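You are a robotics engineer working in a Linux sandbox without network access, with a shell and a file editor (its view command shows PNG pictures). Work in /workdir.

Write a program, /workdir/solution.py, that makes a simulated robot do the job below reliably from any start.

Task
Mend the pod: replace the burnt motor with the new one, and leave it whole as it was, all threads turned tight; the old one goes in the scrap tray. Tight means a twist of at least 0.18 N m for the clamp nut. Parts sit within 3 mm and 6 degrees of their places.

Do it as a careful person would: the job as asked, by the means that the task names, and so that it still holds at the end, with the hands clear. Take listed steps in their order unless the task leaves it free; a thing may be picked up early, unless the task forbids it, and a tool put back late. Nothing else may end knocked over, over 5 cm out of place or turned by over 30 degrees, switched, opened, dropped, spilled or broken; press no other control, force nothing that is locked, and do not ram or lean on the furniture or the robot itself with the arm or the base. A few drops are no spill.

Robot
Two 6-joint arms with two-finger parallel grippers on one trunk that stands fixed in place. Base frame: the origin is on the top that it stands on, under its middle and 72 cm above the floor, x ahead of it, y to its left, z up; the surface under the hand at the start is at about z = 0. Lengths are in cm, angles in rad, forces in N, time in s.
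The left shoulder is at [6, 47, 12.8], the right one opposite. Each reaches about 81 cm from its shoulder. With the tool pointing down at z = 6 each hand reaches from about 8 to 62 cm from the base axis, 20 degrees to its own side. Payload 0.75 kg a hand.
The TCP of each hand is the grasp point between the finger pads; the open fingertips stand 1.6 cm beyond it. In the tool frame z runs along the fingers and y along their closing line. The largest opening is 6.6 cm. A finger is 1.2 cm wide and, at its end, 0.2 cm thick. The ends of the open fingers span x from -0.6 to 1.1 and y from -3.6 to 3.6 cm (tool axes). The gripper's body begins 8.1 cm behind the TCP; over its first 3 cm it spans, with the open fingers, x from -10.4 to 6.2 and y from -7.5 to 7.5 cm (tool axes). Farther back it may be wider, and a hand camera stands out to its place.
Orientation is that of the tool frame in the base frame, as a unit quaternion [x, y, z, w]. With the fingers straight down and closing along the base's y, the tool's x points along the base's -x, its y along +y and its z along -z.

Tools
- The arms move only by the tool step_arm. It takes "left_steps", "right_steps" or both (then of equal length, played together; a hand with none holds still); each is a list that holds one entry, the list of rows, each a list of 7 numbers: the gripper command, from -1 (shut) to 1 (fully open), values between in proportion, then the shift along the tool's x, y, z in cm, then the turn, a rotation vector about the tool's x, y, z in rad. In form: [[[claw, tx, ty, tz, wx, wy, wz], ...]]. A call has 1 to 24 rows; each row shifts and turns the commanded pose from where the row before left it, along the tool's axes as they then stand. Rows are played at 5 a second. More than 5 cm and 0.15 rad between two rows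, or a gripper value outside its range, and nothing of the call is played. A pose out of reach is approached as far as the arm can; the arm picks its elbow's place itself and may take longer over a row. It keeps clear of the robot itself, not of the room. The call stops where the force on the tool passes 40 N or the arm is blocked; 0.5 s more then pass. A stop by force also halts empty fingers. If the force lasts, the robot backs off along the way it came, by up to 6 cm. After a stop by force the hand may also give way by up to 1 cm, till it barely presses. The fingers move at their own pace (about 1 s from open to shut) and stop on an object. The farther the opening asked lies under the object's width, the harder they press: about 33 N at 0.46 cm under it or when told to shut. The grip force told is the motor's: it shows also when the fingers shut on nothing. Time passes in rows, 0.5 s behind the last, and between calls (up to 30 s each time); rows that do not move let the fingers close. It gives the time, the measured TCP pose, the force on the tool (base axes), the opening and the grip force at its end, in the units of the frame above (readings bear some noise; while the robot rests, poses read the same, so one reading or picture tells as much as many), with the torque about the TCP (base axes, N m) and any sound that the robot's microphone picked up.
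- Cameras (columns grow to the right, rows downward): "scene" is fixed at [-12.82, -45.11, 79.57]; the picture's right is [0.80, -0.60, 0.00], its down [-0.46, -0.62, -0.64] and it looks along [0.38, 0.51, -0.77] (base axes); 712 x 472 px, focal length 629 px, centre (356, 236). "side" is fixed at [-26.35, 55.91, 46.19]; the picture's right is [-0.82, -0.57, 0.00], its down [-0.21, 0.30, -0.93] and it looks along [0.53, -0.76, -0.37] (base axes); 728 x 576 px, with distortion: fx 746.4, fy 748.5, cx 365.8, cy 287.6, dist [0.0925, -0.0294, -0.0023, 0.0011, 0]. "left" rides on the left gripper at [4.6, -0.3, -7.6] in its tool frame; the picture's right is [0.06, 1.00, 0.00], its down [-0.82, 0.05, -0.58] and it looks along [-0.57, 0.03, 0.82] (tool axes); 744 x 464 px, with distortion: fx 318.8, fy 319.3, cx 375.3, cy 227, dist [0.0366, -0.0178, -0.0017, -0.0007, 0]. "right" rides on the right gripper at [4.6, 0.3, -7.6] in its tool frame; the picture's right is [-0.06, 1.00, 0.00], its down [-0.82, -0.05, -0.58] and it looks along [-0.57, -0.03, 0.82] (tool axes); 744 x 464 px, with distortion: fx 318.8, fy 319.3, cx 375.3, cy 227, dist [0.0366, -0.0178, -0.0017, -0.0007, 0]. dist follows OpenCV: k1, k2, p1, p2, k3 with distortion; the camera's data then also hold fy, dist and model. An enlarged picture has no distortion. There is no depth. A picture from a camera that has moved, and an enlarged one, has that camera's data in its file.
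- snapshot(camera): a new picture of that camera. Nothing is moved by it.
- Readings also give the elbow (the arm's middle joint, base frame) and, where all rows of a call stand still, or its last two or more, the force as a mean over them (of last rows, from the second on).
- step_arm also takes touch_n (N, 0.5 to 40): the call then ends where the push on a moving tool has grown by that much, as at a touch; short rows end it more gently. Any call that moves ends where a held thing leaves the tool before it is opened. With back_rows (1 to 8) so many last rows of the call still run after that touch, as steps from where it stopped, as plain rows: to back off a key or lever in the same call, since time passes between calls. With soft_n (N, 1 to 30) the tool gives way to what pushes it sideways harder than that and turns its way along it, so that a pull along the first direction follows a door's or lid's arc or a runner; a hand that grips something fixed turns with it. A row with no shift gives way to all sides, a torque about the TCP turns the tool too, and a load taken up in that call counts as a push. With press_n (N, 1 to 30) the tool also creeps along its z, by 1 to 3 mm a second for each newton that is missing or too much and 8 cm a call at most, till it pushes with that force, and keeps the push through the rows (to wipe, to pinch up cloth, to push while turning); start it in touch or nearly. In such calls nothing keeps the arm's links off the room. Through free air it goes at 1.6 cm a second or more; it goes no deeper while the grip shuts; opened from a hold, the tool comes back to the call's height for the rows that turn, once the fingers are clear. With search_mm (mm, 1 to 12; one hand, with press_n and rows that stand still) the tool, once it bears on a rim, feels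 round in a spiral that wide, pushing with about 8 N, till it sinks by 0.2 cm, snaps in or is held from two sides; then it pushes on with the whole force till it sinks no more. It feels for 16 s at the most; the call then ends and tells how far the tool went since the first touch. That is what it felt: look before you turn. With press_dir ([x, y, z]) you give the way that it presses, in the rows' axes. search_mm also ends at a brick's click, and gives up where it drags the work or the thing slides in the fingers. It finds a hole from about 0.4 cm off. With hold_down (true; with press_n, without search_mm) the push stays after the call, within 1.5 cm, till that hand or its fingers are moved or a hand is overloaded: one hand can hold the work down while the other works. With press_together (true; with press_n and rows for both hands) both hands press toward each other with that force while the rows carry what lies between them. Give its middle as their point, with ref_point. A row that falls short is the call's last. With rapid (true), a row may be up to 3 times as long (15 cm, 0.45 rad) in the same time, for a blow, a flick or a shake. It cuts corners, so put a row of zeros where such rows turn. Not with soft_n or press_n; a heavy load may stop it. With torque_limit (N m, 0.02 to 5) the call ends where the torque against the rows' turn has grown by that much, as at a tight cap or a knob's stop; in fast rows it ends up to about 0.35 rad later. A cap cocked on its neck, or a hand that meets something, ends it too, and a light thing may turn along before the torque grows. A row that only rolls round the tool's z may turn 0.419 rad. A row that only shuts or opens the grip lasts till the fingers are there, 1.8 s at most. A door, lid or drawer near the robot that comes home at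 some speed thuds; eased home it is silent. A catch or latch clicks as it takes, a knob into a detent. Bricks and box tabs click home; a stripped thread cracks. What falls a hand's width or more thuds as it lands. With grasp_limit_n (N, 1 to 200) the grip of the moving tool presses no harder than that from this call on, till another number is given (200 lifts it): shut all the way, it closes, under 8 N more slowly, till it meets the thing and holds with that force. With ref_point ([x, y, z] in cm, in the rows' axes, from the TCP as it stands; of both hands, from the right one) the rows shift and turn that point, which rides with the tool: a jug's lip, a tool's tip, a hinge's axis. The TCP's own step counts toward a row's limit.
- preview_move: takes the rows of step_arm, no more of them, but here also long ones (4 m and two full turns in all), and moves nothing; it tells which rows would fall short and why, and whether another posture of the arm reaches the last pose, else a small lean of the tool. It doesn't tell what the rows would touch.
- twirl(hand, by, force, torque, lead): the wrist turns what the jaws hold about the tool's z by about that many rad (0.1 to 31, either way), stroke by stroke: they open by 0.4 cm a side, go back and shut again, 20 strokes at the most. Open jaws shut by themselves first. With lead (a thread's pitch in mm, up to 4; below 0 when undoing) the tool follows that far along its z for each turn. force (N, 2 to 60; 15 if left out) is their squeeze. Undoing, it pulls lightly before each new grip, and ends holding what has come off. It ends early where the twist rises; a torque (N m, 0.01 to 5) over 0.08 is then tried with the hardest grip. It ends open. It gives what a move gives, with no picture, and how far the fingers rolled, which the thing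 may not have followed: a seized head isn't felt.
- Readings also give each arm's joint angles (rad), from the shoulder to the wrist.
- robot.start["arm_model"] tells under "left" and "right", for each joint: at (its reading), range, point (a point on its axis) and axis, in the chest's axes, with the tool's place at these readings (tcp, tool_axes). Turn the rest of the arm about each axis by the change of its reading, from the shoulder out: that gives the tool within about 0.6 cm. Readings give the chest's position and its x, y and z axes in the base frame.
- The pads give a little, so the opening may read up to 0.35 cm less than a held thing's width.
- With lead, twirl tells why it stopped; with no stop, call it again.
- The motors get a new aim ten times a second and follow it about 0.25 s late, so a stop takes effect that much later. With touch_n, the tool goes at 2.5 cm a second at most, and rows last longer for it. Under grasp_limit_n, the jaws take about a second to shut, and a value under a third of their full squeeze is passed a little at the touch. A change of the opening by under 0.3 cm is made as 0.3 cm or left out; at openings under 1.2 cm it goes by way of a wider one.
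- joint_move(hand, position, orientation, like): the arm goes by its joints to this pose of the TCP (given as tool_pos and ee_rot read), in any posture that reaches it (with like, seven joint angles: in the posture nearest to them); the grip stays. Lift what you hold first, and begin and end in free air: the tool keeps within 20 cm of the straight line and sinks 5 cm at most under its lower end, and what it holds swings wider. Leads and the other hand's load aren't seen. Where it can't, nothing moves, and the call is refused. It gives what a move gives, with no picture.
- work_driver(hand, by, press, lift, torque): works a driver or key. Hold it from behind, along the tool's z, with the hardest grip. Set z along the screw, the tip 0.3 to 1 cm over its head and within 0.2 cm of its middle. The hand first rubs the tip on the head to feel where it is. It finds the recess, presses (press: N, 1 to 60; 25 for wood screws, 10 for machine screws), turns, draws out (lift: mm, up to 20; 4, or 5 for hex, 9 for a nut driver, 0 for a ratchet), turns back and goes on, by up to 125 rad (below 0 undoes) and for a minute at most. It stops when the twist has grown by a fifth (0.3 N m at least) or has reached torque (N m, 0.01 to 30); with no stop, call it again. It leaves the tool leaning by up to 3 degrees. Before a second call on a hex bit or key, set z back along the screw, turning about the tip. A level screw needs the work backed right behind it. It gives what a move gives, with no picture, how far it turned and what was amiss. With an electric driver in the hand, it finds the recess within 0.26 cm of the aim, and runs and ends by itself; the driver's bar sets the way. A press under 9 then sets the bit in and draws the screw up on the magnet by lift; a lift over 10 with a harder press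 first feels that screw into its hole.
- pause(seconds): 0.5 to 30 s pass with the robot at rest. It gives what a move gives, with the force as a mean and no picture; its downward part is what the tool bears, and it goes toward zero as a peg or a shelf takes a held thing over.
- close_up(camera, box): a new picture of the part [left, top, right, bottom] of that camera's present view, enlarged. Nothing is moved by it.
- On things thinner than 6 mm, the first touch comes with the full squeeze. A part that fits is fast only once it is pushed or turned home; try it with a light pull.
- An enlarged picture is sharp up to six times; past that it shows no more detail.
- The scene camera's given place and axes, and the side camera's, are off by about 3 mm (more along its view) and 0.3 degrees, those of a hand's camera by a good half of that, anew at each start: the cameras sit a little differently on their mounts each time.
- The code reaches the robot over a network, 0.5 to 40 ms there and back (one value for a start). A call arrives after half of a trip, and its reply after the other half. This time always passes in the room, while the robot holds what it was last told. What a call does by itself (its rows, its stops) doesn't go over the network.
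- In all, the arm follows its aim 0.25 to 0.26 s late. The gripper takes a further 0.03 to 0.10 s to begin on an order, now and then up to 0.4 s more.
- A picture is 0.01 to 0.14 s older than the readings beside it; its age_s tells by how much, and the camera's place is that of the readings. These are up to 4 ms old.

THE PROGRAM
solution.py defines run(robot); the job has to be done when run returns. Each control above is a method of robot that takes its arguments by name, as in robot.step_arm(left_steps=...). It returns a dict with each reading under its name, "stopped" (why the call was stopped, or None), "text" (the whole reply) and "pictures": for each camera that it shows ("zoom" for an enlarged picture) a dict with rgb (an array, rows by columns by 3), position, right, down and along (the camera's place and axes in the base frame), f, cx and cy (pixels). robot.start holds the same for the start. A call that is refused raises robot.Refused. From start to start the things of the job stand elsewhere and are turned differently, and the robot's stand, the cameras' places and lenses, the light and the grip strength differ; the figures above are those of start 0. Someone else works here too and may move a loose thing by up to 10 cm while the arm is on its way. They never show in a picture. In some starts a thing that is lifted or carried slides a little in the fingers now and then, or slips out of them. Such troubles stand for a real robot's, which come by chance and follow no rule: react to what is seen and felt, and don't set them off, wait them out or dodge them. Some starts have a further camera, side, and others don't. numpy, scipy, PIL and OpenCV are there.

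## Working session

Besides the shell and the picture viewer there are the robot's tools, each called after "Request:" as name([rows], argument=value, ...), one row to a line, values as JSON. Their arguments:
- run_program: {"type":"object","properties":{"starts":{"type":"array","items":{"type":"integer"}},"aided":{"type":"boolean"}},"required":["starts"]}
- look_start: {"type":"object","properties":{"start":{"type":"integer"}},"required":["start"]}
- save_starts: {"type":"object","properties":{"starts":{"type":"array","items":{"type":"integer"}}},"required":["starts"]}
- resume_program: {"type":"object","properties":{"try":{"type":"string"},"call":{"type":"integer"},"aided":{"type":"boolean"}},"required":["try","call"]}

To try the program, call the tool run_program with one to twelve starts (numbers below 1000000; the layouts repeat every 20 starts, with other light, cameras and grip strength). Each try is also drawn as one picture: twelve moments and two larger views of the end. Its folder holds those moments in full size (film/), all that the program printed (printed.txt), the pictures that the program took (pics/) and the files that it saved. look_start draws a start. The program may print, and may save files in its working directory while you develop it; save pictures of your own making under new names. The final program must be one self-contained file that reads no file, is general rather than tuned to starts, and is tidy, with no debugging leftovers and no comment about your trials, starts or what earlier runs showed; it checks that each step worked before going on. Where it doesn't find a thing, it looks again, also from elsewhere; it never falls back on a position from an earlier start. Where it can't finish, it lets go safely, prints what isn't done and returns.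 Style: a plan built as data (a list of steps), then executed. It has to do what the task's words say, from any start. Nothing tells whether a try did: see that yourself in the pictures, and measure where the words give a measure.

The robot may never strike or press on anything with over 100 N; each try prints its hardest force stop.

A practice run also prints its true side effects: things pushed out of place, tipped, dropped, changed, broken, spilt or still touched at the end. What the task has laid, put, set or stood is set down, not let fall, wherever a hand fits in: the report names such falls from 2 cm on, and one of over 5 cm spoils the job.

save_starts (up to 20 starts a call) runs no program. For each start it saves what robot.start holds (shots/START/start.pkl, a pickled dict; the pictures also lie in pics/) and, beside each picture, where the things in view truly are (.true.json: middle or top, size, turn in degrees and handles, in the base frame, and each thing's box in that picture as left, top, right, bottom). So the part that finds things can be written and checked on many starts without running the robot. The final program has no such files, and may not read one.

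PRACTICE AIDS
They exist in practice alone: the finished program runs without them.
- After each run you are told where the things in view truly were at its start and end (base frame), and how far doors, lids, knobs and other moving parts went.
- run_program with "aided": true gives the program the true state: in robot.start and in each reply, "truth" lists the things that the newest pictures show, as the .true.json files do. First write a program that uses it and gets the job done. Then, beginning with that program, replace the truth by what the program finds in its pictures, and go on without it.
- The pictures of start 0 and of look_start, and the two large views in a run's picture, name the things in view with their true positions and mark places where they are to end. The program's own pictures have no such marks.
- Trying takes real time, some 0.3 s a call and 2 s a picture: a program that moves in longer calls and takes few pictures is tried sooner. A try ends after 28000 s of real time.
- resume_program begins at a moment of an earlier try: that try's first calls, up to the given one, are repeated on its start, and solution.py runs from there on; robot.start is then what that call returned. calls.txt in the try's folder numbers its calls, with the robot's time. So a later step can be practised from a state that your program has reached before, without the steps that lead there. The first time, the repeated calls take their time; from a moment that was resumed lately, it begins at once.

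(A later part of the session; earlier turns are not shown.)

```bash
cd /workdir && ls src w && wc -l src/* && cat src/f_job.py
```

```text
src:
a_geom.py
b_shapes.py
c_vision.py
d_arm.py
e_bench.py
f_job.py

w:
a_fit.pkl
all.png
an2.py
an3.py
an4.py
an5.py
an6.py
an7.py
arm0.pkl
arm1.pkl
ba.py
c1.py
c2.py
c3.py
c_vision_v1.py
crop.py
dbg.py
drop.py
e10.py
e11.py
e12.py
e2.py
e3.py
e4.py
e5.py
e6.py
e7.py
e8.py
e9.py
ev.py
ex_common.py
fing.pkl
fing2.pkl
log.sh
m0.py
m1.py
m1b.py
m2.py
m3.py
m4.py
m5.py
m6.py
o1.py
o2.py
o2a.txt
o2b.txt
off.py
show.py
src_023
src_025
t.png
t.py
t1.py
tri.py
x1.py
x2.py
x3.py
   80 src/a_geom.py
  154 src/b_shapes.py
  260 src/c_vision.py
  277 src/d_arm.py
  143 src/e_bench.py
  586 src/f_job.py
 1500 total

# ---------------------------------------------------------------- the job

Grip = namedtuple("Grip", "tool width cost")


def pinch(at, spin, roll, lean, depth):
    """The tool's pose with the fingertips at a point or deeper, turned from straight down by angles in degrees."""
    return pose(at, Rotation.from_euler("ZXY", (spin, roll, lean), True).as_rotvec()) @ DOWN @ pose((0, 0, depth) - FINGERTIPS)


NUT_WIDTH = 2.54
MOTOR_GRIPS = [Grip(pinch((0, along, 1.1), spin, roll, lean, 0.25 if roll % 90 else 0.5), 2.2 if abs(roll) == 90 else 2.8,
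                    abs(lean) / 40 + abs(along + 0.6) / 3 + (spin < 0) / 2 + abs(roll) / 20)
               for spin, along in product((90, -90), (-1.35, -1.0, -0.6))
               for roll, lean in [*product([0], range(-30, 31, 10)), *product((20, -20, 40, -40, 90, -90, 160, -160, 180), [0])]]
# The ways to hold each part, in its own frame.
GRIPS = {
    "nut": [Grip(pinch((0, 0, 0.75), spin, 0, lean, (lean / 100) ** 2), NUT_WIDTH, abs(lean) / 40)
            for spin, lean in product(range(0, 360, 15), range(-80, 81, 20))]
    + [Grip(pinch((0, 0, 0.75), spin, roll, 0, 0.5), 1.5, 3) for spin, roll in product(range(0, 360, 15), (90, -90))],
    "clamp": [Grip(pinch((along, 0, 0.3 if along else 0.78), spin, 0, lean, 0), 2.0, spin / 100 + abs(lean) / 40 + abs(along))
              for spin, lean, along in product((0, 180), range(-160, 181, 20), (0, 2.2, -2.2))]
    + [Grip(pinch((0, 0, 0.7), spin, roll, lean, 0.3), 1.4, 3 + abs(lean) / 40)
       for spin, roll, lean in product((0, 180), (90, -90), range(-60, 61, 20))],
    "burnt motor": MOTOR_GRIPS, "new motor": MOTOR_GRIPS}
# Heights over its seat at which a part is looked at and lined up on its way down.
STAGES = {"nut": (1.9, 1.15), "clamp": (2.5, 1.75), "new motor": (2.7, 1.4)}
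# Where each hand looks from when it searches the board: x, y to its own side, and how far it is turned inward.
SWEEP = [(24, 24, 0.0), (22, 8, 0.3), (30, 12, 1.6), (36, 16, 2.4), (36, 24, -1.2)]
TCP = np.zeros(3)
STROKE = 2.9
SQUEEZE = 30


def rests(name, tool, opening):
    """How a part in this grip can be put on the mat: upright, or else tipped as little as the hand allows."""
    mat, empty, axis = Cluster([(MAT, flat(0, 0, MAT_HEIGHT))]), hand(opening), np.cross(UP, tool[:3, 2])
    for tip in np.unique(np.maximum(lean_of(tool) - np.arange(0.3, 1.4, 0.15), 0)):
        rest = resting(name, pose(turn=axis * tip / max(norm(axis), 1e-6)))
        if mat.clearance(empty, rest @ tool) > -0.1:
            yield rest


class Job:
    def __init__(self, robot):
        self.robot, self.bench = robot, Bench()
        self.places = self.bench.places
        self.arms = [Arm(robot, side) for side in ("left", "right")]
        self.fixed_cameras = [camera for camera in ("scene", "side") if camera in robot.start["pictures"]]
        self.busy = list(self.arms)
        self.missing = set()
        self.doubts = {name: [] for name in SHAPES}
        self.failed_grips = []
        self.rounds = cycle((0, 0.7, -0.7))

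    # ---- finding things

    def outlooks(self):
        """Views of the board: first as things stand, then with the arms out of the way, then from over each part of it."""
        for parked, camera in product((False, True), self.fixed_cameras):
            if parked:
                self.withdraw()
            view = View(self.robot.snapshot(camera=camera)["pictures"][camera], camera)
            self.bench.note_board(view)
            yield view
        for arm, (x, y, yaw) in product(self.arms, SWEEP):
            side = np.sign(arm.shoulder[1])
            self.travel(arm, flat(x, side * y, MAT_HEIGHT + 14, -side * yaw) @ DOWN)
            view = self.look(arm)
            self.bench.note_board(view)
            yield view

    def circle(self, name, where):
        """Views from over a place, to three sides; each round is turned another way."""
        arm = self.nearer_arm(where)
        self.meet_pod(arm)
        point = where[:2, 3] * max(1, (TRUNK + 2) / norm(where[:2, 3]))
        first = np.arctan2(*arm.outward(where)[1::-1]) + next(self.rounds)
        for turn in (0, 2.1, -2.1):
            self.travel(arm, arm.leaned(flat(*point, MAT_HEIGHT + 11, first + turn) @ DOWN))
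            arm.grip(FULL_OPENING)
            yield self.look(arm)

    def enlarged(self, view, point):
        """A close-up about a point, where the view is too coarse there for a small part."""
        zoom = min(22 / view.scale(point), 5.5)
        if zoom < 1.7:
            return view
        corner = np.clip(view.pixels(place(inv(view.pose), point)) - view.size / zoom / 2, 0, view.size * (1 - 1 / zoom))
        box = [int(value) for value in (*corner, *corner + view.size / zoom)]
        closer = View(self.robot.close_up(camera=view.camera, box=box)["pictures"]["zoom"], view.camera)
        closer.pose, closer.foreground = view.pose, view.foreground
        return closer

    def likeliest(self, name, fits, least):
        """The pose of the best fit, if it is good enough. It counts less where the thing was missed before."""
        def worth(fit):
            return fit.share * (fit.count > 30) - 0.15 * sum(norm(fit.where[:3, 3] - point) < 1.5 for point in self.doubts[name])

        best = max(fits, key=worth, default=Fit(None))
        return best.where if best.count and worth(best) > least else None

    def seek(self, name, views, astray):
        """A thing's pose as some views show it, or None. A part that went astray may also be seated or have fallen."""
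        glimpses, fits = [], []
        for view in views:
            for middle in self.bench.candidates(view, name):
                glimpses.append((self.enlarged(view, middle) if name in SEATS else view, name, middle))
                fits.append(self.bench.spot(*glimpses[-1]))
            if astray:
                fits.append(self.bench.spot_seated(view, name))
            print('   spot', name, view.camera, 'p%s' % self.robot.pic, ['%.2f/%d' % (fit.share, fit.count) for fit in fits])  #dbg
            if (where := self.likeliest(name, fits, 0.8)) is not None:
                return where
        if astray:
            fits += [fit for glimpse in glimpses for fit in self.bench.spot_fallen(*glimpse)]
        return self.likeliest(name, fits, 0.6)

    def locate(self, name):
        """Finds a thing. A part that went astray is first sought where it was last, and has to be seen from close by."""
        astray = name in SEATS and name in self.missing
        where = self.seek(name, self.circle(name, self.places[name]), True) if astray else None
        views = self.outlooks()
        while where is None:
            if not (view := next(views, None)):
                raise Trouble(f"the {name} wasn't found")
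            where = self.seek(name, [view], astray)
            if astray and where is not None:
                where = self.seek(name, self.circle(name, where), True)
        self.places[name] = usual(name, where, self.places[name]) if astray else where
        self.missing.discard(name)
        print('   LOCATE', name, (inv(self.places['pod']) @ self.places[name])[:3, 3], 'yaw %.0f tilt %.0f' % tuple(np.degrees([yaw_of(self.places[name]), tilt_of(self.places[name])])), self.robot.true(name))  #dbg

    # ---- looking from close by

    def look(self, arm):
        """Takes a picture by a hand's camera. Where the pod shows, it tells where the hand truly is."""
        view, pod = arm.picture(), self.places.get("pod")
        if pod is None:
            return view
        if arm.held:
            self.places[arm.held] = arm.pose @ arm.load
        tries = [([pod], 12, 1)]
        if norm(arm.pose[:2, 3] - pod[:2, 3]) < 9 or not arm.calibrated:
            tries.append(([pod @ flat(0, 0, z, yaw) for z in (-0.7, 0, 0.7) for yaw in (-0.07, 0, 0.07)], 48, 3))
        for guesses, reach, tried in tries:
            fit = match(view, POD, guesses, (0.7, 0.7, 0.7, 0.03, 0.03, 0.03), self.bench.bodies("pod"), reach, tried)
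            if fit.share > 0.6 and fit.count > 110:
                arm.correct(pod @ inv(fit.where) @ arm.pose)
                view.pose, view.anchored = arm.pose @ arm.mount, True
                break
        self.robot.keep(pose=view.pose, mount=arm.mount, opening=arm.opening, places=dict(self.places), held=arm.held, board=self.bench.board)  #dbg
        print('   look p%d %s %.2f/%d' % (self.robot.pic, arm.side[0], fit.share, fit.count), 'tcp', (inv(pod) @ arm.pose)[:3, 3], 'yaw %.0f' % np.degrees(yaw_of(arm.pose @ DOWN)), 'err', arm.error[:3], np.degrees(arm.error[3:]), 'w', arm.opening)  #dbg
        return view

    def sight(self, arm, name, guess, slack):
        """Looks for a thing near a guessed pose, or in the fingers; tells whether it is there and notes just where."""
        view = self.look(arm)
        guess = arm.pose @ arm.load if guess is None else guess
        fit = match(view, SHAPES[name], [guess], slack, self.bench.bodies(name), 9 if slack is SEATED else 36, 3)
        self.robot.keep(part=(name, fit.where), guess=guess, slack=slack)  #dbg
        print('   sight', name, '%.2f/%d' % (fit.share, fit.count), 'moved', fit.where[:3, 3] - guess[:3, 3], np.degrees(turn_of(fit.where @ inv(guess))), 'in pod', (inv(self.places['pod']) @ fit.where)[:3, 3], np.degrees(turn_of(inv(self.places['pod']) @ fit.where)), '|', self.robot.true(name))  #dbg
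        if fit.share < (0.6 if name in ("clamp", "tray") else 0.45) or fit.count < 25:
            return False
        self.places[name] = fit.where
        return True

    def expect(self, arm, name, guess, slack):
        if not self.sight(arm, name, guess, slack):
            self.miss(name)
        self.doubts[name].clear()

    def miss(self, name):
        self.missing.add(name)
        self.doubts[name].append(self.places[name][:3, 3])
        raise Trouble(f"the {name} isn't seen where it should be")

    def sight_load(self, arm):
        """Sees how a part sits in the fingers, where it may have slid; gives its pose."""
        if self.sight(arm, arm.held, None, HELD):
            arm.load = inv(arm.pose) @ self.places[arm.held]
        return arm.pose @ arm.load

    # ---- moving

    def nearer_arm(self, where):
        return min(self.arms, key=lambda arm: arm.distance(where))

    def travel(self, arm, goal):
        """Goes to the lowest clear pose over a goal, and on the way no higher than the things there ask."""
        for other in self.busy[:]:
            if other is not arm:
                self.park(other)
        self.busy = [arm]
        self.cross(arm, goal, 1.5)

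    def cross(self, arm, goal, pace):
        things, outfit, room = self.bench.obstacles(arm.held), arm.outfit(), 1.2 if arm.held else 2.0
        self.rise(arm)
        way = arm.way(arm.leaned(raised(goal, clear_height(things, outfit, goal, room))), pace)
        levels = np.array([where[2, 3] for where in way])
        needed = levels + [clear_height(things, outfit, where, room) for where in way]
        needed = np.minimum(np.maximum.accumulate(needed), np.maximum.accumulate(needed[::-1])[::-1])
        arm.follow([arm.leaned(raised(where, lift)) for where, lift in zip(way, needed - levels)])
        print('   travel off', arm.off(way[-1]))  #dbg

    def rise(self, arm):
        """Goes up till the hand and what it holds are clear of everything; where it is tight, by feel."""
        things, outfit, way = self.bench.obstacles(arm.held), arm.outfit(), UP if arm.held else retreat(arm.pose)
        tight = min(clear_height(things, outfit, arm.pose, 0.45, way), 1.5)
        if tight > 0 and not arm.glide(raised(arm.pose, tight, way), push=14, way=way):
            raise Trouble(f"the {arm.side} hand is held down")
        height = clear_height(things, outfit, arm.pose, 1.2 if arm.held else 2.0)
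        if height > 0.4:
            arm.move(arm.leaned(raised(arm.pose, height)), 0.3)
            print('   rise', round(height, 2), arm.reading('contact_force'))  #dbg

    def carry(self, arm, goal):
        """Brings the held part to over a goal, low and round the pod rather than over it."""
        tool = goal @ inv(arm.load)
        halfway = goal @ pose(turn=gap(goal, arm.pose @ arm.load)[3:] / 2)
        vias = (pose((*point - goal[:2, 3], MAT_HEIGHT + 1 - goal[2, 3])) @ halfway @ inv(arm.load)
                for point in self.bench.detours(arm.held, arm.pose[:2, 3], goal[:2, 3]) if norm(point) > TRUNK)
        for via in islice((via for via in vias if arm.reaches(arm.leaned(via))), 1):
            print('   via', (inv(self.places['pod']) @ via)[:3, 3])  #dbg
            self.travel(arm, via)
        self.travel(arm, tool)

    def park(self, arm):
        if arm.held:
            self.lay_aside(arm)
        self.cross(arm, flat(26, np.sign(arm.shoulder[1]) * 30, 24) @ DOWN, 2.0)
        self.busy.remove(arm)

    def meet_pod(self, arm):
        """An arm's first errand: it learns how its camera sits and how far off its readings are."""
        if not arm.calibrated:
            pod = self.places["pod"]
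            outward = arm.outward(pod)[:2]
            point = arm.shoulder[:2] + outward * min(arm.distance(pod) - 3, 50)
            self.travel(arm, flat(*point, MAT_HEIGHT + 11, np.arctan2(*outward[::-1])) @ DOWN)
            self.look(arm)
            arm.calibrate()

    # ---- handling parts

    def choose_grip(self, name, start, through):
        """An arm and a grip that take a part from a pose, and if asked right through to its destination; or None."""
        ends = [start, self.bench.destination(name, start)] if through else [start]
        things, options = self.bench.obstacles(name), []
        hands = {width: hand(width + 0.8) for width in {grip.width for grip in GRIPS[name]}}
        for grip in GRIPS[name]:
            tools, askew = [end @ grip.tool for end in ends], lean_of(grip.tool)
            if lean_of(tools[0]) > 0.8 or (through and (askew > 0.55 or abs(grip.tool[2, 1]) > 0.1)):
                continue
            room = min(things.clearance(hands[grip.width], raised(tool, height, retreat(tool))) for tool in tools for height in (0, 2))
            tip = 0 if askew < 0.55 else next(map(tilt_of, rests(name, grip.tool, grip.width + 0.4)), np.pi)
            cost = (grip.cost - 3 * min(room, 0.3) + 10 * max(0.15 - room, 0) + 4 * max(lean_of(tools[0]) - 0.55, 0)
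                    + 4 * tip + sum(norm(gap(tools[0], failed)[3:]) < 0.3 for failed in self.failed_grips))
< truncated lines 335-346 >
...      choice = self.choose_grip(name, self.places[name], True) or self.choose_grip(name, self.places[name], False)
        if not choice:
            self.missing.add(name)
            raise Trouble(f"no hand can get at the {name}")
        arm, grip = choice
        print('  take', name, arm.side, 'width', grip.width, 'cost %.2f' % grip.cost, 'lean %.0f askew %.0f' % tuple(np.degrees([lean_of(self.places[name] @ grip.tool), lean_of(grip.tool)])))  #dbg
        self.meet_pod(arm)
        seated, goal = self.bench.is_seated(name), self.places[name] @ grip.tool
        self.travel(arm, goal)
        arm.grip(grip.width + 0.8)
        way = retreat(goal)
        entry = clear_height(Cluster([(SHAPES[name], self.places[name])]), arm.outfit(), goal, 0.6, way)
        for height in (entry + 1, entry):
            if seated and name == "burnt motor":
                self.look(arm)
            else:
                self.expect(arm, name, self.rested(name), SEATED if seated else LYING if tilt_of(self.places[name]) < 0.1 else HELD)
            goal = self.rested(name) @ grip.tool
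            arm.settle(raised(goal, height, way), 0.07, 0.3)
        self.failed_grips.append(goal)
        self.missing.add(name)
        if not arm.glide(goal, way=way) and arm.off(goal) @ way > 0.3:
            raise Trouble(f"the fingers don't get down beside the {name}")
        arm.settle(goal, 0.08, 0.3)
        print('   settled', arm.off(goal))  #dbg
        arm.grip(0, SQUEEZE)
        if abs(arm.opening - grip.width + 0.1) > 0.3:
            raise Trouble(f"the fingers didn't get hold of the {name}")
        arm.held, arm.load = name, inv(arm.pose) @ self.places[name]
        self.failed_grips.clear()
        self.missing.discard(name)
        return arm

    def rested(self, name):
        return levelled(self.places[name]) if tilt_of(self.places[name]) < 0.1 else self.places[name]

    def let_go(self, arm):
        name, arm.held = arm.held, None
        self.places[name] = arm.pose @ arm.load
        arm.grip(arm.opening + 0.9)

    def goal(self, arm):
        return self.bench.destination(arm.held, arm.pose @ arm.load)

    def fetch(self, name):
        """Takes a part so that it can go to its destination; till it does, it is set down again and taken anew."""
        for _ in range(5):
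            arm = self.take(name)
            tool = self.goal(arm) @ inv(arm.load)
            if (lean_of(tool) < 0.7 and abs(tool[2, 1]) < 0.2 and arm.reaches(tool)
                    and self.bench.obstacles(name).clearance(hand(arm.opening + 0.5), tool) > -0.15):
                return arm
            self.lay_aside(arm)
        raise Trouble(f"no hand can bring the {name} to its place")

    def landings(self, arm):
        """Where a hand can set its part down on the mat: as upright as can be, with room, near, and well within reach."""
        name, tool, goal = arm.held, inv(arm.load), self.goal(arm)
        things, empty, points = self.bench.obstacles(name), hand(arm.opening + 0.5), self.bench.spots()
        reaches = np.array([norm(points - each.shoulder[:2]) for each in (arm, self.nearer_arm(goal))])
        costs = (np.mean([norm(points - end[:2, 3]) for end in (arm.pose, goal)], 0)
                 + 2 * np.maximum(TRUNK + 9 - norm(points), 0) + 2 * np.abs(reaches - 41).max(0).clip(5))
        turns = np.radians(np.arange(-135, 181, 45))
        costs = np.add.outer(costs - costs.min(), 4 * np.abs(turns))
        order = np.column_stack(np.unravel_index(np.argsort(costs, None), costs.shape))
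        for rest, room in product(rests(name, tool, arm.opening + 0.5), (3.5, 1.8)):
            yaw = yaw_of(arm.pose @ inv(rest @ tool))
            spots = (flat(*points[k], 0, yaw + turns[j]) @ rest for k, j in order if costs[k, j] < 60 / room)
            yield from (spot for spot in self.bench.free(name, spots, room)
                        if things.clearance(empty, raised(spot @ tool, 0.6)) > 0.4 and arm.reaches(spot @ tool))

    def lay_aside(self, arm):
        """Sets the held part down on the mat, if it can be at a spot from which it can go on to its destination."""
        spots = self.landings(arm)
        if (first := next(spots, None)) is None:
            raise Trouble(f"there is no room for the {arm.held}")
        onward = (spot for spot in chain([first], islice(spots, 60))
                  if tilt_of(spot) > 0.1 or self.choose_grip(arm.held, spot, True))
        self.set_down(arm, next(onward, first))

    def set_down(self, arm, goal):
        name = arm.held
        print('  set down', name, (inv(self.places['pod']) @ goal)[:3, 3], 'tilt %.0f lean %.0f' % tuple(np.degrees([tilt_of(goal), lean_of(goal @ inv(arm.load))])))  #dbg
        self.carry(arm, goal)
        self.sight_load(arm)
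        arm.settle(raised(goal, 1) @ inv(arm.load), 0.25, 0.4)
        arm.glide(raised(goal, -1.5) @ inv(arm.load), arm.load[:3, 3])
        self.let_go(arm)
        if tilt_of(goal) < 0.1:
            self.expect(arm, name, levelled(self.places[name]), LYING)
        else:
            self.missing.add(name)
            self.recover()

    def insert(self, name):
        """Lines a part up over its place in the pod and lowers it; where it lands on a rim, it is lined up anew."""
        arm = self.fetch(name)
        seat = self.goal(arm)
        self.carry(arm, seat)
        self.sight_load(arm)
        for height in STAGES[name]:
            for _ in range(3):
                arm.settle(raised(seat, height) @ inv(arm.load), 0.04, 0.2, arm.load[:3, 3])
                if norm(self.sight_load(arm)[:2, 3] - seat[:2, 3]) < 0.06:
                    break
        for attempt in range(5):
            arm.glide(raised(seat, -0.8) @ inv(arm.load), arm.load[:3, 3], 9)
            off = self.sight_load(arm)[:3, 3] - seat[:3, 3]
            if off[2] < (0.5 if name == "new motor" and attempt > 1 else 0.15):
                self.let_go(arm)
                self.expect(arm, name, seat, SEATED)
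                return
            print('   blocked', off)  #dbg
            beyond = pose(np.r_[-0.3 * off[:2], off[2] + 0.2]) @ seat
            arm.settle(beyond @ inv(arm.load), 0.04, 0.15, arm.load[:3, 3])
        raise Trouble(f"the {name} doesn't go down into its place")

    def recover(self):
        """After a trouble: frees the empty hand and finds what is missing."""
        for arm in self.busy:
            if arm.held:
                self.places[arm.held] = arm.pose @ arm.load
            if arm.held and arm.opening < 1.0:
                print('   SLIP', arm.held, (inv(self.places['pod']) @ arm.pose @ arm.load)[:3, 3])  #dbg
                self.missing.add(arm.held)
                arm.held = None
            if arm.held == "nut" and self.nut_on_stud():
                arm.held = None
            if not arm.held:
                if arm.claw == -1:
                    arm.grip(arm.opening + 0.9)
                self.rise(arm)
        for name in sorted(self.missing):
            self.locate(name)

    # ---- the nut

    def nut_height(self):
        return self.places["nut"][2, 3] - self.bench.seat("nut")[2, 3]

    def nut_on_stud(self):
        nut = self.places["nut"]
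        return norm(nut[:2, 3] - self.bench.seat("nut")[:2, 3]) < 0.5 and self.nut_height() < THREAD + 0.3 and tilt_of(nut) < 0.2

    def over_stud(self, arm):
        """The tool's pose for turning the nut: the fingertips have to pass over the clamp's hump."""
        height = max(1.12, self.nut_height() + 0.85) + FINGERTIPS[2]
        return raised(flat(*self.bench.seat("nut")[:3, 3], yaw_of(arm.pose @ DOWN)), height) @ DOWN

    def go_to_stud(self):
        """The arm that stands upright at the stud; where none does, the nearer one goes there."""
        arm = self.nearer_arm(self.bench.seat("nut"))
        if norm(arm.off(self.over_stud(arm), TCP) * (1, 1, 0.5)) > 0.6 or lean_of(arm.pose) > 0.1:
            self.meet_pod(arm)
            self.travel(arm, self.over_stud(arm))
            arm.grip(NUT_WIDTH + 0.9)
            self.look(arm)
            arm.settle(raised(self.over_stud(arm), 0.9), 0.07, 0.3, TCP)
        return arm

    def regrip(self, arm, roll, force):
        """Lets go of the nut, turns the wrist to this angle, sees how high the nut stands and takes hold again."""
        arm.held = None
        arm.grip(NUT_WIDTH + 0.9)
        off = arm.off(self.over_stud(arm), TCP)
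        if off[2] < -0.12 or norm(off[:2]) > 0.25:
            arm.settle(self.over_stud(arm), 0.1, 0.1, TCP)
        if arm.roll(roll, torque_limit=0.15):
            raise Trouble("the open fingers met something by the nut")
        self.expect(arm, "nut", raised(self.bench.seat("nut"), self.nut_height()), SEATED)
        arm.settle(self.over_stud(arm), 0.09, 0.1, TCP)
        arm.grip(0, force)
        if abs(arm.opening - NUT_WIDTH + 0.1) > 0.3:
            raise Trouble("the fingers didn't get hold of the nut")

    def lifts_off(self, arm):
        """Lifts the nut by a few millimetres; tells whether it comes without the pod, which only stands in its blocks."""
        start, error, top = arm.pose, arm.error, raised(self.bench.seat("nut"), THREAD)
        arm.grip(0, SQUEEZE)
        arm.held, arm.load = "nut", inv(start) @ top
        arm.glide(raised(start, 0.55), TCP, 7)
        if self.look(arm).anchored and self.sight_load(arm)[2, 3] > top[2, 3] + 0.25:
            return True
        arm.error, arm.held, self.places["nut"] = error, None, top
        arm.glide(start, TCP)
        return False

    # ---- the steps

    def survey(self):
        for name in ("pod", "tray", "new motor"):
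            self.locate(name)
            self.places.update({part: self.bench.seat(part) for part in ("nut", "clamp", "burnt motor")})
        arm = self.nearer_arm(self.bench.seat("nut"))
        arm.calibrated = False
        self.meet_pod(arm)
        if not self.look(arm).anchored:
            self.miss("pod")

    def unscrew(self, name):
        if not self.nut_on_stud():
            return
        arm, high = self.go_to_stud(), 0
        for _ in range(14):
            self.regrip(arm, STROKE, 200 if self.nut_height() < 0.15 else 20)
            high += self.nut_height() > THREAD - 0.17
            if arm.roll(-STROKE, torque_limit=0.9):
                raise Trouble(f"the {name} doesn't turn")
            print('   stroke', arm.off(self.over_stud(arm), np.zeros(3)), arm.reading('contact_force'), arm.reading('wrist_torque'), arm.opening)  #dbg
            if high >= 2 and self.lifts_off(arm):
                self.rise(arm)
                arm.roll(0)
                self.sight_load(arm)
                return
        raise Trouble(f"the {name} doesn't come off")

    def put_aside(self, name):
        if self.places[name][2, 3] > MAT_HEIGHT + 0.3 or any(arm.held == name for arm in self.arms):
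            self.lay_aside(self.take(name))

    def scrap(self, name):
        def in_tray():
            spot = place(inv(self.places["tray"]) @ self.places[name], (0, 0, 1.1))
            return np.all(np.abs(spot) < (4, 5, 1.9)) and not any(arm.held for arm in self.arms)

        if not in_tray():
            arm = self.fetch(name)
            self.carry(arm, self.goal(arm))
            self.expect(arm, "tray", self.places["tray"], LYING)
            self.set_down(arm, self.goal(arm))
        if not in_tray():
            raise Trouble(f"the {name} isn't in the tray")

    def fit(self, name):
        if not self.bench.is_seated(name) or any(arm.held == name for arm in self.arms):
            self.insert(name)
        if not self.bench.is_seated(name):
            raise Trouble(f"the {name} doesn't sit in its place")

    def screw_on(self, name):
        if not self.nut_on_stud():
            self.insert(name)
        arm = self.go_to_stud()
        for _ in range(14):
            self.regrip(arm, -STROKE, 12)
            if self.nut_height() > THREAD - 0.12:
                arm.glide(raised(arm.pose, -0.4), TCP, 4)
            stopped = arm.roll(STROKE, torque_limit=0.12)
            print('   stroke', stopped, arm.joints[5], arm.off(self.over_stud(arm), np.zeros(3)), arm.reading('contact_force'), arm.reading('wrist_torque'), arm.opening)  #dbg
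            if stopped and self.nut_height() < 0.2:
                return
        raise Trouble(f"the {name} doesn't run down")

    def tighten(self, name):
        """Turns the nut on in small steps till the twist, less the wrist's own friction, has stayed well over the mark."""
        arm, twist, tight = self.go_to_stud(), 0.1, 0
        arm.grip(NUT_WIDTH + 0.9)
        arm.roll(-2.7)
        arm.roll(-2.6)
        friction = np.clip(arm.reading("wrist_torque")[2], 0, 0.05)
        print('   friction', arm.reading("wrist_torque"))  #dbg
        self.regrip(arm, -2.5, 200)
        while tight < 25 and arm.joints[5] < 2.5:
            arm.roll(arm.aim[5] + (0.1 if twist < 0.08 else 0.02))
            twist = arm.reading("wrist_torque")[2] - friction
            tight += (twist > 0.21) + 8 * (twist > 0.3)
            print('   tight', arm.joints[5], round(arm.aim[5], 3), arm.reading('contact_force'), arm.reading('wrist_torque'), arm.opening, self.robot.true(name))  #dbg
        arm.roll(arm.joints[5])
        arm.grip(NUT_WIDTH + 0.9)
        self.expect(arm, name, self.bench.seat(name), SEATED)
        if tight < 25 or not self.bench.is_seated(name):
            raise Trouble(f"the {name} isn't tight")

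    def withdraw(self):
        for arm in self.busy[:]:
            self.park(arm)

    def attempt(self, title, step, *things):
        """Does a step, and after a trouble does it again; tells whether it worked."""
        for number in range(8):
            try:
                if number:
                    self.recover()
                step(self, *things)
                return True
            except (Trouble, self.robot.Refused, np.linalg.LinAlgError) as trouble:
                print(f"Trouble: {title}: {trouble}")
        return False


PLAN = [
    ("find the pod, the tray and the new motor", Job.survey),
    ("unscrew the clamp nut", Job.unscrew, "nut"),
    ("put the clamp nut aside", Job.put_aside, "nut"),
    ("take the clamp off", Job.put_aside, "clamp"),
    ("lay the burnt motor in the scrap tray", Job.scrap, "burnt motor"),
    ("fit the new motor", Job.fit, "new motor"),
    ("fit the clamp", Job.fit, "clamp"),
    ("screw the clamp nut on", Job.screw_on, "nut"),
    ("tighten the clamp nut", Job.tighten, "nut"),
    ("take the hands away", Job.withdraw),
]


def run(robot):
    robot = Spy(robot)  #dbg
    job = Job(robot)
    for number, step in enumerate(PLAN):
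        robot.checkpoint(job, number, step[0])  #dbg
        if not job.attempt(*step):
            print("Not done:", "; ".join(title for title, *_ in PLAN[number:-1]))
            job.missing.clear()
            job.attempt(*PLAN[-1])
            return
    print("Done.")
```

```bash
cd /workdir && cat mk.sh && cat w/log.sh && w/log.sh 027_start145 5 5 220 | grep -v -E "fallen|spot " | head -150
```

```text
#!/bin/bash
# mk.sh [run step [extra.py]] : development build;  mk.sh final : the clean one
cd /workdir
if [ "$1" = final ]; then cat src/[a-f]_*.py | grep -v '#dbg' > solution.py; exit; fi
cat src/[a-f]_*.py w/dbg.py > solution.py
if [ -n "$1" ] && [ "$1" != - ]; then echo "RESUME = ('$1', $2)" >> solution.py; grep -h "== step $2 " runs/$1/printed.txt runs/$1/log.txt; fi
if [ -n "$3" ]; then cat "$3" >> solution.py; fi
python3 -m py_compile solution.py
#!/bin/bash
# log.sh run from_step to_step : compact log
d=$(ls -d /workdir/runs/$1* | head -1); f=$d/log.txt; [ -f $f ] || f=$d/printed.txt
awk -v a=$2 -v b=$3 '/^== step/{on=($3>=a && $3<=b)} on' $f | grep -v -e 'glide off' -e 'stops so far' -e 'travel off' -e ' rise ' -e settled -e "head pan" | sed -e 's/  */ /g' -e 's/\[ /[/g' -e 's/ \]/]/g' -e 's/ err .*\] w / w /' -e 's/moved .* in pod/pod/' | cut -c1-${4:-170}
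== step 5 fit the new motor (call 199, 274 s, real 217 s)
 take new motor right width 2.8 cost 0.63 lean 20 askew 20
 look p209 r 0.84/340 tcp [-1.95 -6.03 10.48] yaw 64 w 6.59
 mount right [0.07 0.08 -0.08 -0. -0. 0.] 0.87 106
 look p213 r 0.67/16 tcp [-2.98 -18.55 3.37] yaw 180 w 3.59
 sight new motor 0.70/56 pod [-3.51 -18.93 -0.28] [0.97 0.81 90.93] | true [-3.8 -18.5 1.1] yaw 90.0 tilt 0
 look p215 r 0.72/18 tcp [-2.55 -18.88 4.3] yaw -179 w 3.59
 sight new motor 0.76/55 pod [-3.54 -18.9 -0.29] [0.56 0.82 90.69] | true [-3.8 -18.5 1.1] yaw 90.0 tilt 0
 look p234 r 0.94/163 tcp [-0.07 -1.84 7.72] yaw 90 w 2.71
 sight new motor 0.84/71 pod [-0.07 -0.83 5.25] [-1.48 2.79 -0.86] | true [-0. -0.9 6.4] yaw 0.0 tilt 3
 look p237 r 0.97/194 tcp [-0.02 -1.67 6.47] yaw 91 w 2.71
 sight new motor 0.82/70 pod [0.05 -0.6 4.02] [-0.16 0.27 0.56] | true [0.1 -0.6 5.2] yaw 0.0 tilt 2
DROP new motor at [-0. -0.4 3.3]
Trouble: fit the new motor: the new motor left the fingers
 SLIP new motor [-0.78 -0.18 2.95]
 look p260 l 0.87/368 tcp [-0.58 0.13 10.77] yaw -22 w 6.59
 look p263 l 0.93/299 tcp [-1.04 -0.26 10.66] yaw 98 w 6.59
 look p268 l 0.85/327 tcp [-0.93 -0.15 11.04] yaw -143 w 6.59
 LOCATE new motor [0.1 -0.6 3.94] yaw 172 tilt 174 true [0.1 -0.6 2.5] yaw 0.0 tilt 0
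 take new motor left width 2.8 cost 8.75 lean 21 askew 160
 look p272 l 0.80/195 tcp [-0.07 -2.33 9.24] yaw -92 w 3.59
 sight new motor 0.75/44 pod [0.04 -0.68 3.94] [-3.28 178.4 15.08] | true [0.1 -0.6 2.5] yaw 0.0 tilt 0
 look p274 l 0.81/197 tcp [-1.16 -2.35 6.01] yaw -89 w 3.59
 sight new motor 0.89/54 pod [-0.19 -0.7 3.87] [-6.73 177.34 15.6] | true [0.1 -0.6 2.5] yaw 0.0 tilt 0
 set down new motor [8.97 19.13 1.9] tilt 117 lean 43
 look p301 l 0.00/0 tcp [8.73 17.17 4.23] yaw -92 w 2.71
 sight new motor 0.66/46 pod [8.77 18.9 3.76] [-1.76 -119.31 0.5] | true [7.4 18.5 3.2] yaw 6.0 tilt 68
DROP new motor at [8.9 19.1 3.]
Trouble: fit the new motor: the new motor left the fingers
 SLIP new motor [8.9 19.14 2.87]
 look p321 l 0.59/65 tcp [8.78 19.28 11.57] yaw -77 w 6.57
 LOCATE new motor [6.84 18.31 0.] yaw -1 tilt 0 true [6.3 18.3 1.1] yaw -2.0 tilt 0
 take new motor left width 2.8 cost 1.00 lean 20 askew 20
 look p326 l 0.00/0 tcp [7.31 18. 5.44] yaw 89 w 3.57
 sight new motor 0.72/53 pod [6.6 18.33 -0.12] [-0.62 -0.17 -1.13] | true [6.3 18.3 1.1] yaw -2.0 tilt 0
 look p332 l 0.00/0 tcp [7.87 18.13 4.43] yaw 89 w 3.57
 sight new motor 0.77/61 pod [6.62 18.35 -0.18] [-0.55 -0.24 -0.76] | true [6.3 18.3 1.1] yaw -2.0 tilt 0
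Trouble: fit the new motor: the fingers don't get down beside the new motor
 look p348 l 0.69/119 tcp [6.39 18.12 11.26] yaw -40 w 6.57
 look p351 l 0.00/0 tcp [6.57 18.43 10.94] yaw 81 w 6.57
 LOCATE new motor [6.16 18.2 0.] yaw -2 tilt 0 true [6.3 18.3 1.1] yaw -2.0 tilt 0
 take new motor left width 2.8 cost 0.25 lean 0 askew 0
 look p354 l 0.00/0 tcp [5.98 17.2 6.14] yaw 88 w 3.57
 sight new motor 0.86/56 pod [6.11 18.17 0.01] [0.29 0.01 -0.94] | true [6.3 18.3 1.1] yaw -2.0 tilt 0
 look p362 l 0.00/0 tcp [6.11 17.19 4.42] yaw 89 w 3.57
 sight new motor 0.85/63 pod [6.11 18.18 0.03] [0.39 0.13 -0.95] | true [6.3 18.3 1.1] yaw -2.0 tilt 0
 look p384 l 0.54/116 tcp [0.11 -1.41 7.72] yaw 90 w 2.96
 sight new motor 0.85/72 pod [0.29 -0.4 5.55] [0.86 0.23 -0.38] | true [0.6 -0.2 6.6] yaw -1.0 tilt 2
DROP new motor at [0.2 -0.8 4.3]
Trouble: fit the new motor: the new motor left the fingers
 SLIP new motor [-1.26 -1.05 3.91]
 look p405 l 0.39/168 tcp [-1.08 -0.86 10.86] yaw -23 w 6.55
 look p409 l 0.46/145 tcp [-1.23 -1.19 11.29] yaw 97 w 6.55
 look p413 l 0.34/121 tcp [-1.41 -0.7 10.39] yaw -144 w 6.55
 LOCATE new motor [-0.09 -0.86 1.77] yaw 3 tilt 3 true [0.2 -0.6 2.8] yaw 2.0 tilt 31
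 take new motor right width 2.8 cost 0.63 lean 21 askew 20
 look p418 r 0.57/130 tcp [0.22 -1.99 7.06] yaw 93 w 3.59
 sight new motor 0.49/34 pod [0.19 -0.72 1.78] [0.67 -0.13 1.72] | true [0.2 -0.6 2.8] yaw 2.0 tilt 31
 look p422 r 0.57/134 tcp [0.19 -1.7 6.85] yaw 92 w 3.59
 sight new motor 0.49/34 pod [0.18 -0.7 1.58] [0.96 -0.15 2.37] | true [0.2 -0.6 2.8] yaw 2.0 tilt 31
 look p446 r 0.71/127 tcp [-0.04 -1.54 7.47] yaw 89 w 2.71
 sight new motor 0.45/44 pod [-0.08 -0.53 5.37] [1.98 -3.33 1.92] | true [-0. -0.6 6.5] yaw 0.0 tilt 31
 look p449 r 0.66/130 tcp [0.03 -1.58 6.21] yaw 89 w 2.71
 sight new motor 0.53/47 pod [0.05 -0.57 4.01] [0.35 -2.26 0.03] | true [0.1 -0.6 5.2] yaw 0.0 tilt 31
 look p451 r 0.71/148 tcp [0.05 -1.6 5.14] yaw 89 w 2.71
 sight new motor 0.52/50 pod [0.03 -0.61 2.96] [0.19 -2.85 0.22] | true [0.1 -0.6 4.1] yaw 0.0 tilt 29
 look p461 r 0.81/183 tcp [0.12 -1.58 3.78] yaw 89 w 2.71
 sight new motor 0.51/40 pod [0.14 -0.53 1.65] [1.78 -4.77 -0.14] | true [0.1 -0.6 2.8] yaw 0.0 tilt 28
 blocked [0.14 0.07 0.25]
 look p470 r 0.77/175 tcp [0.14 -1.54 3.74] yaw 88 w 2.71
 sight new motor 0.52/42 pod [0.06 -0.63 1.69] [1.7 -2.59 0.2] | true [0.1 -0.6 2.7] yaw 0.0 tilt 24
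 blocked [0.06 -0.03 0.29]
 look p485 r 0.72/166 tcp [0.18 -1.53 3.69] yaw 88 w 2.71
 sight new motor 0.49/38 pod [0.01 -0.64 1.66] [1.41 -1.03 -0.21] | true [-0. -0.5 2.7] yaw 0.0 tilt 20
 look p487 r 0.71/179 tcp [0.1 -1.5 3.6] yaw 88 w 3.59
 sight new motor 0.74/56 pod [0.05 -0.67 1.45] [1.45 -0.14 0.05] | true [0.1 -0.5 2.5] yaw 0.0 tilt 0
```

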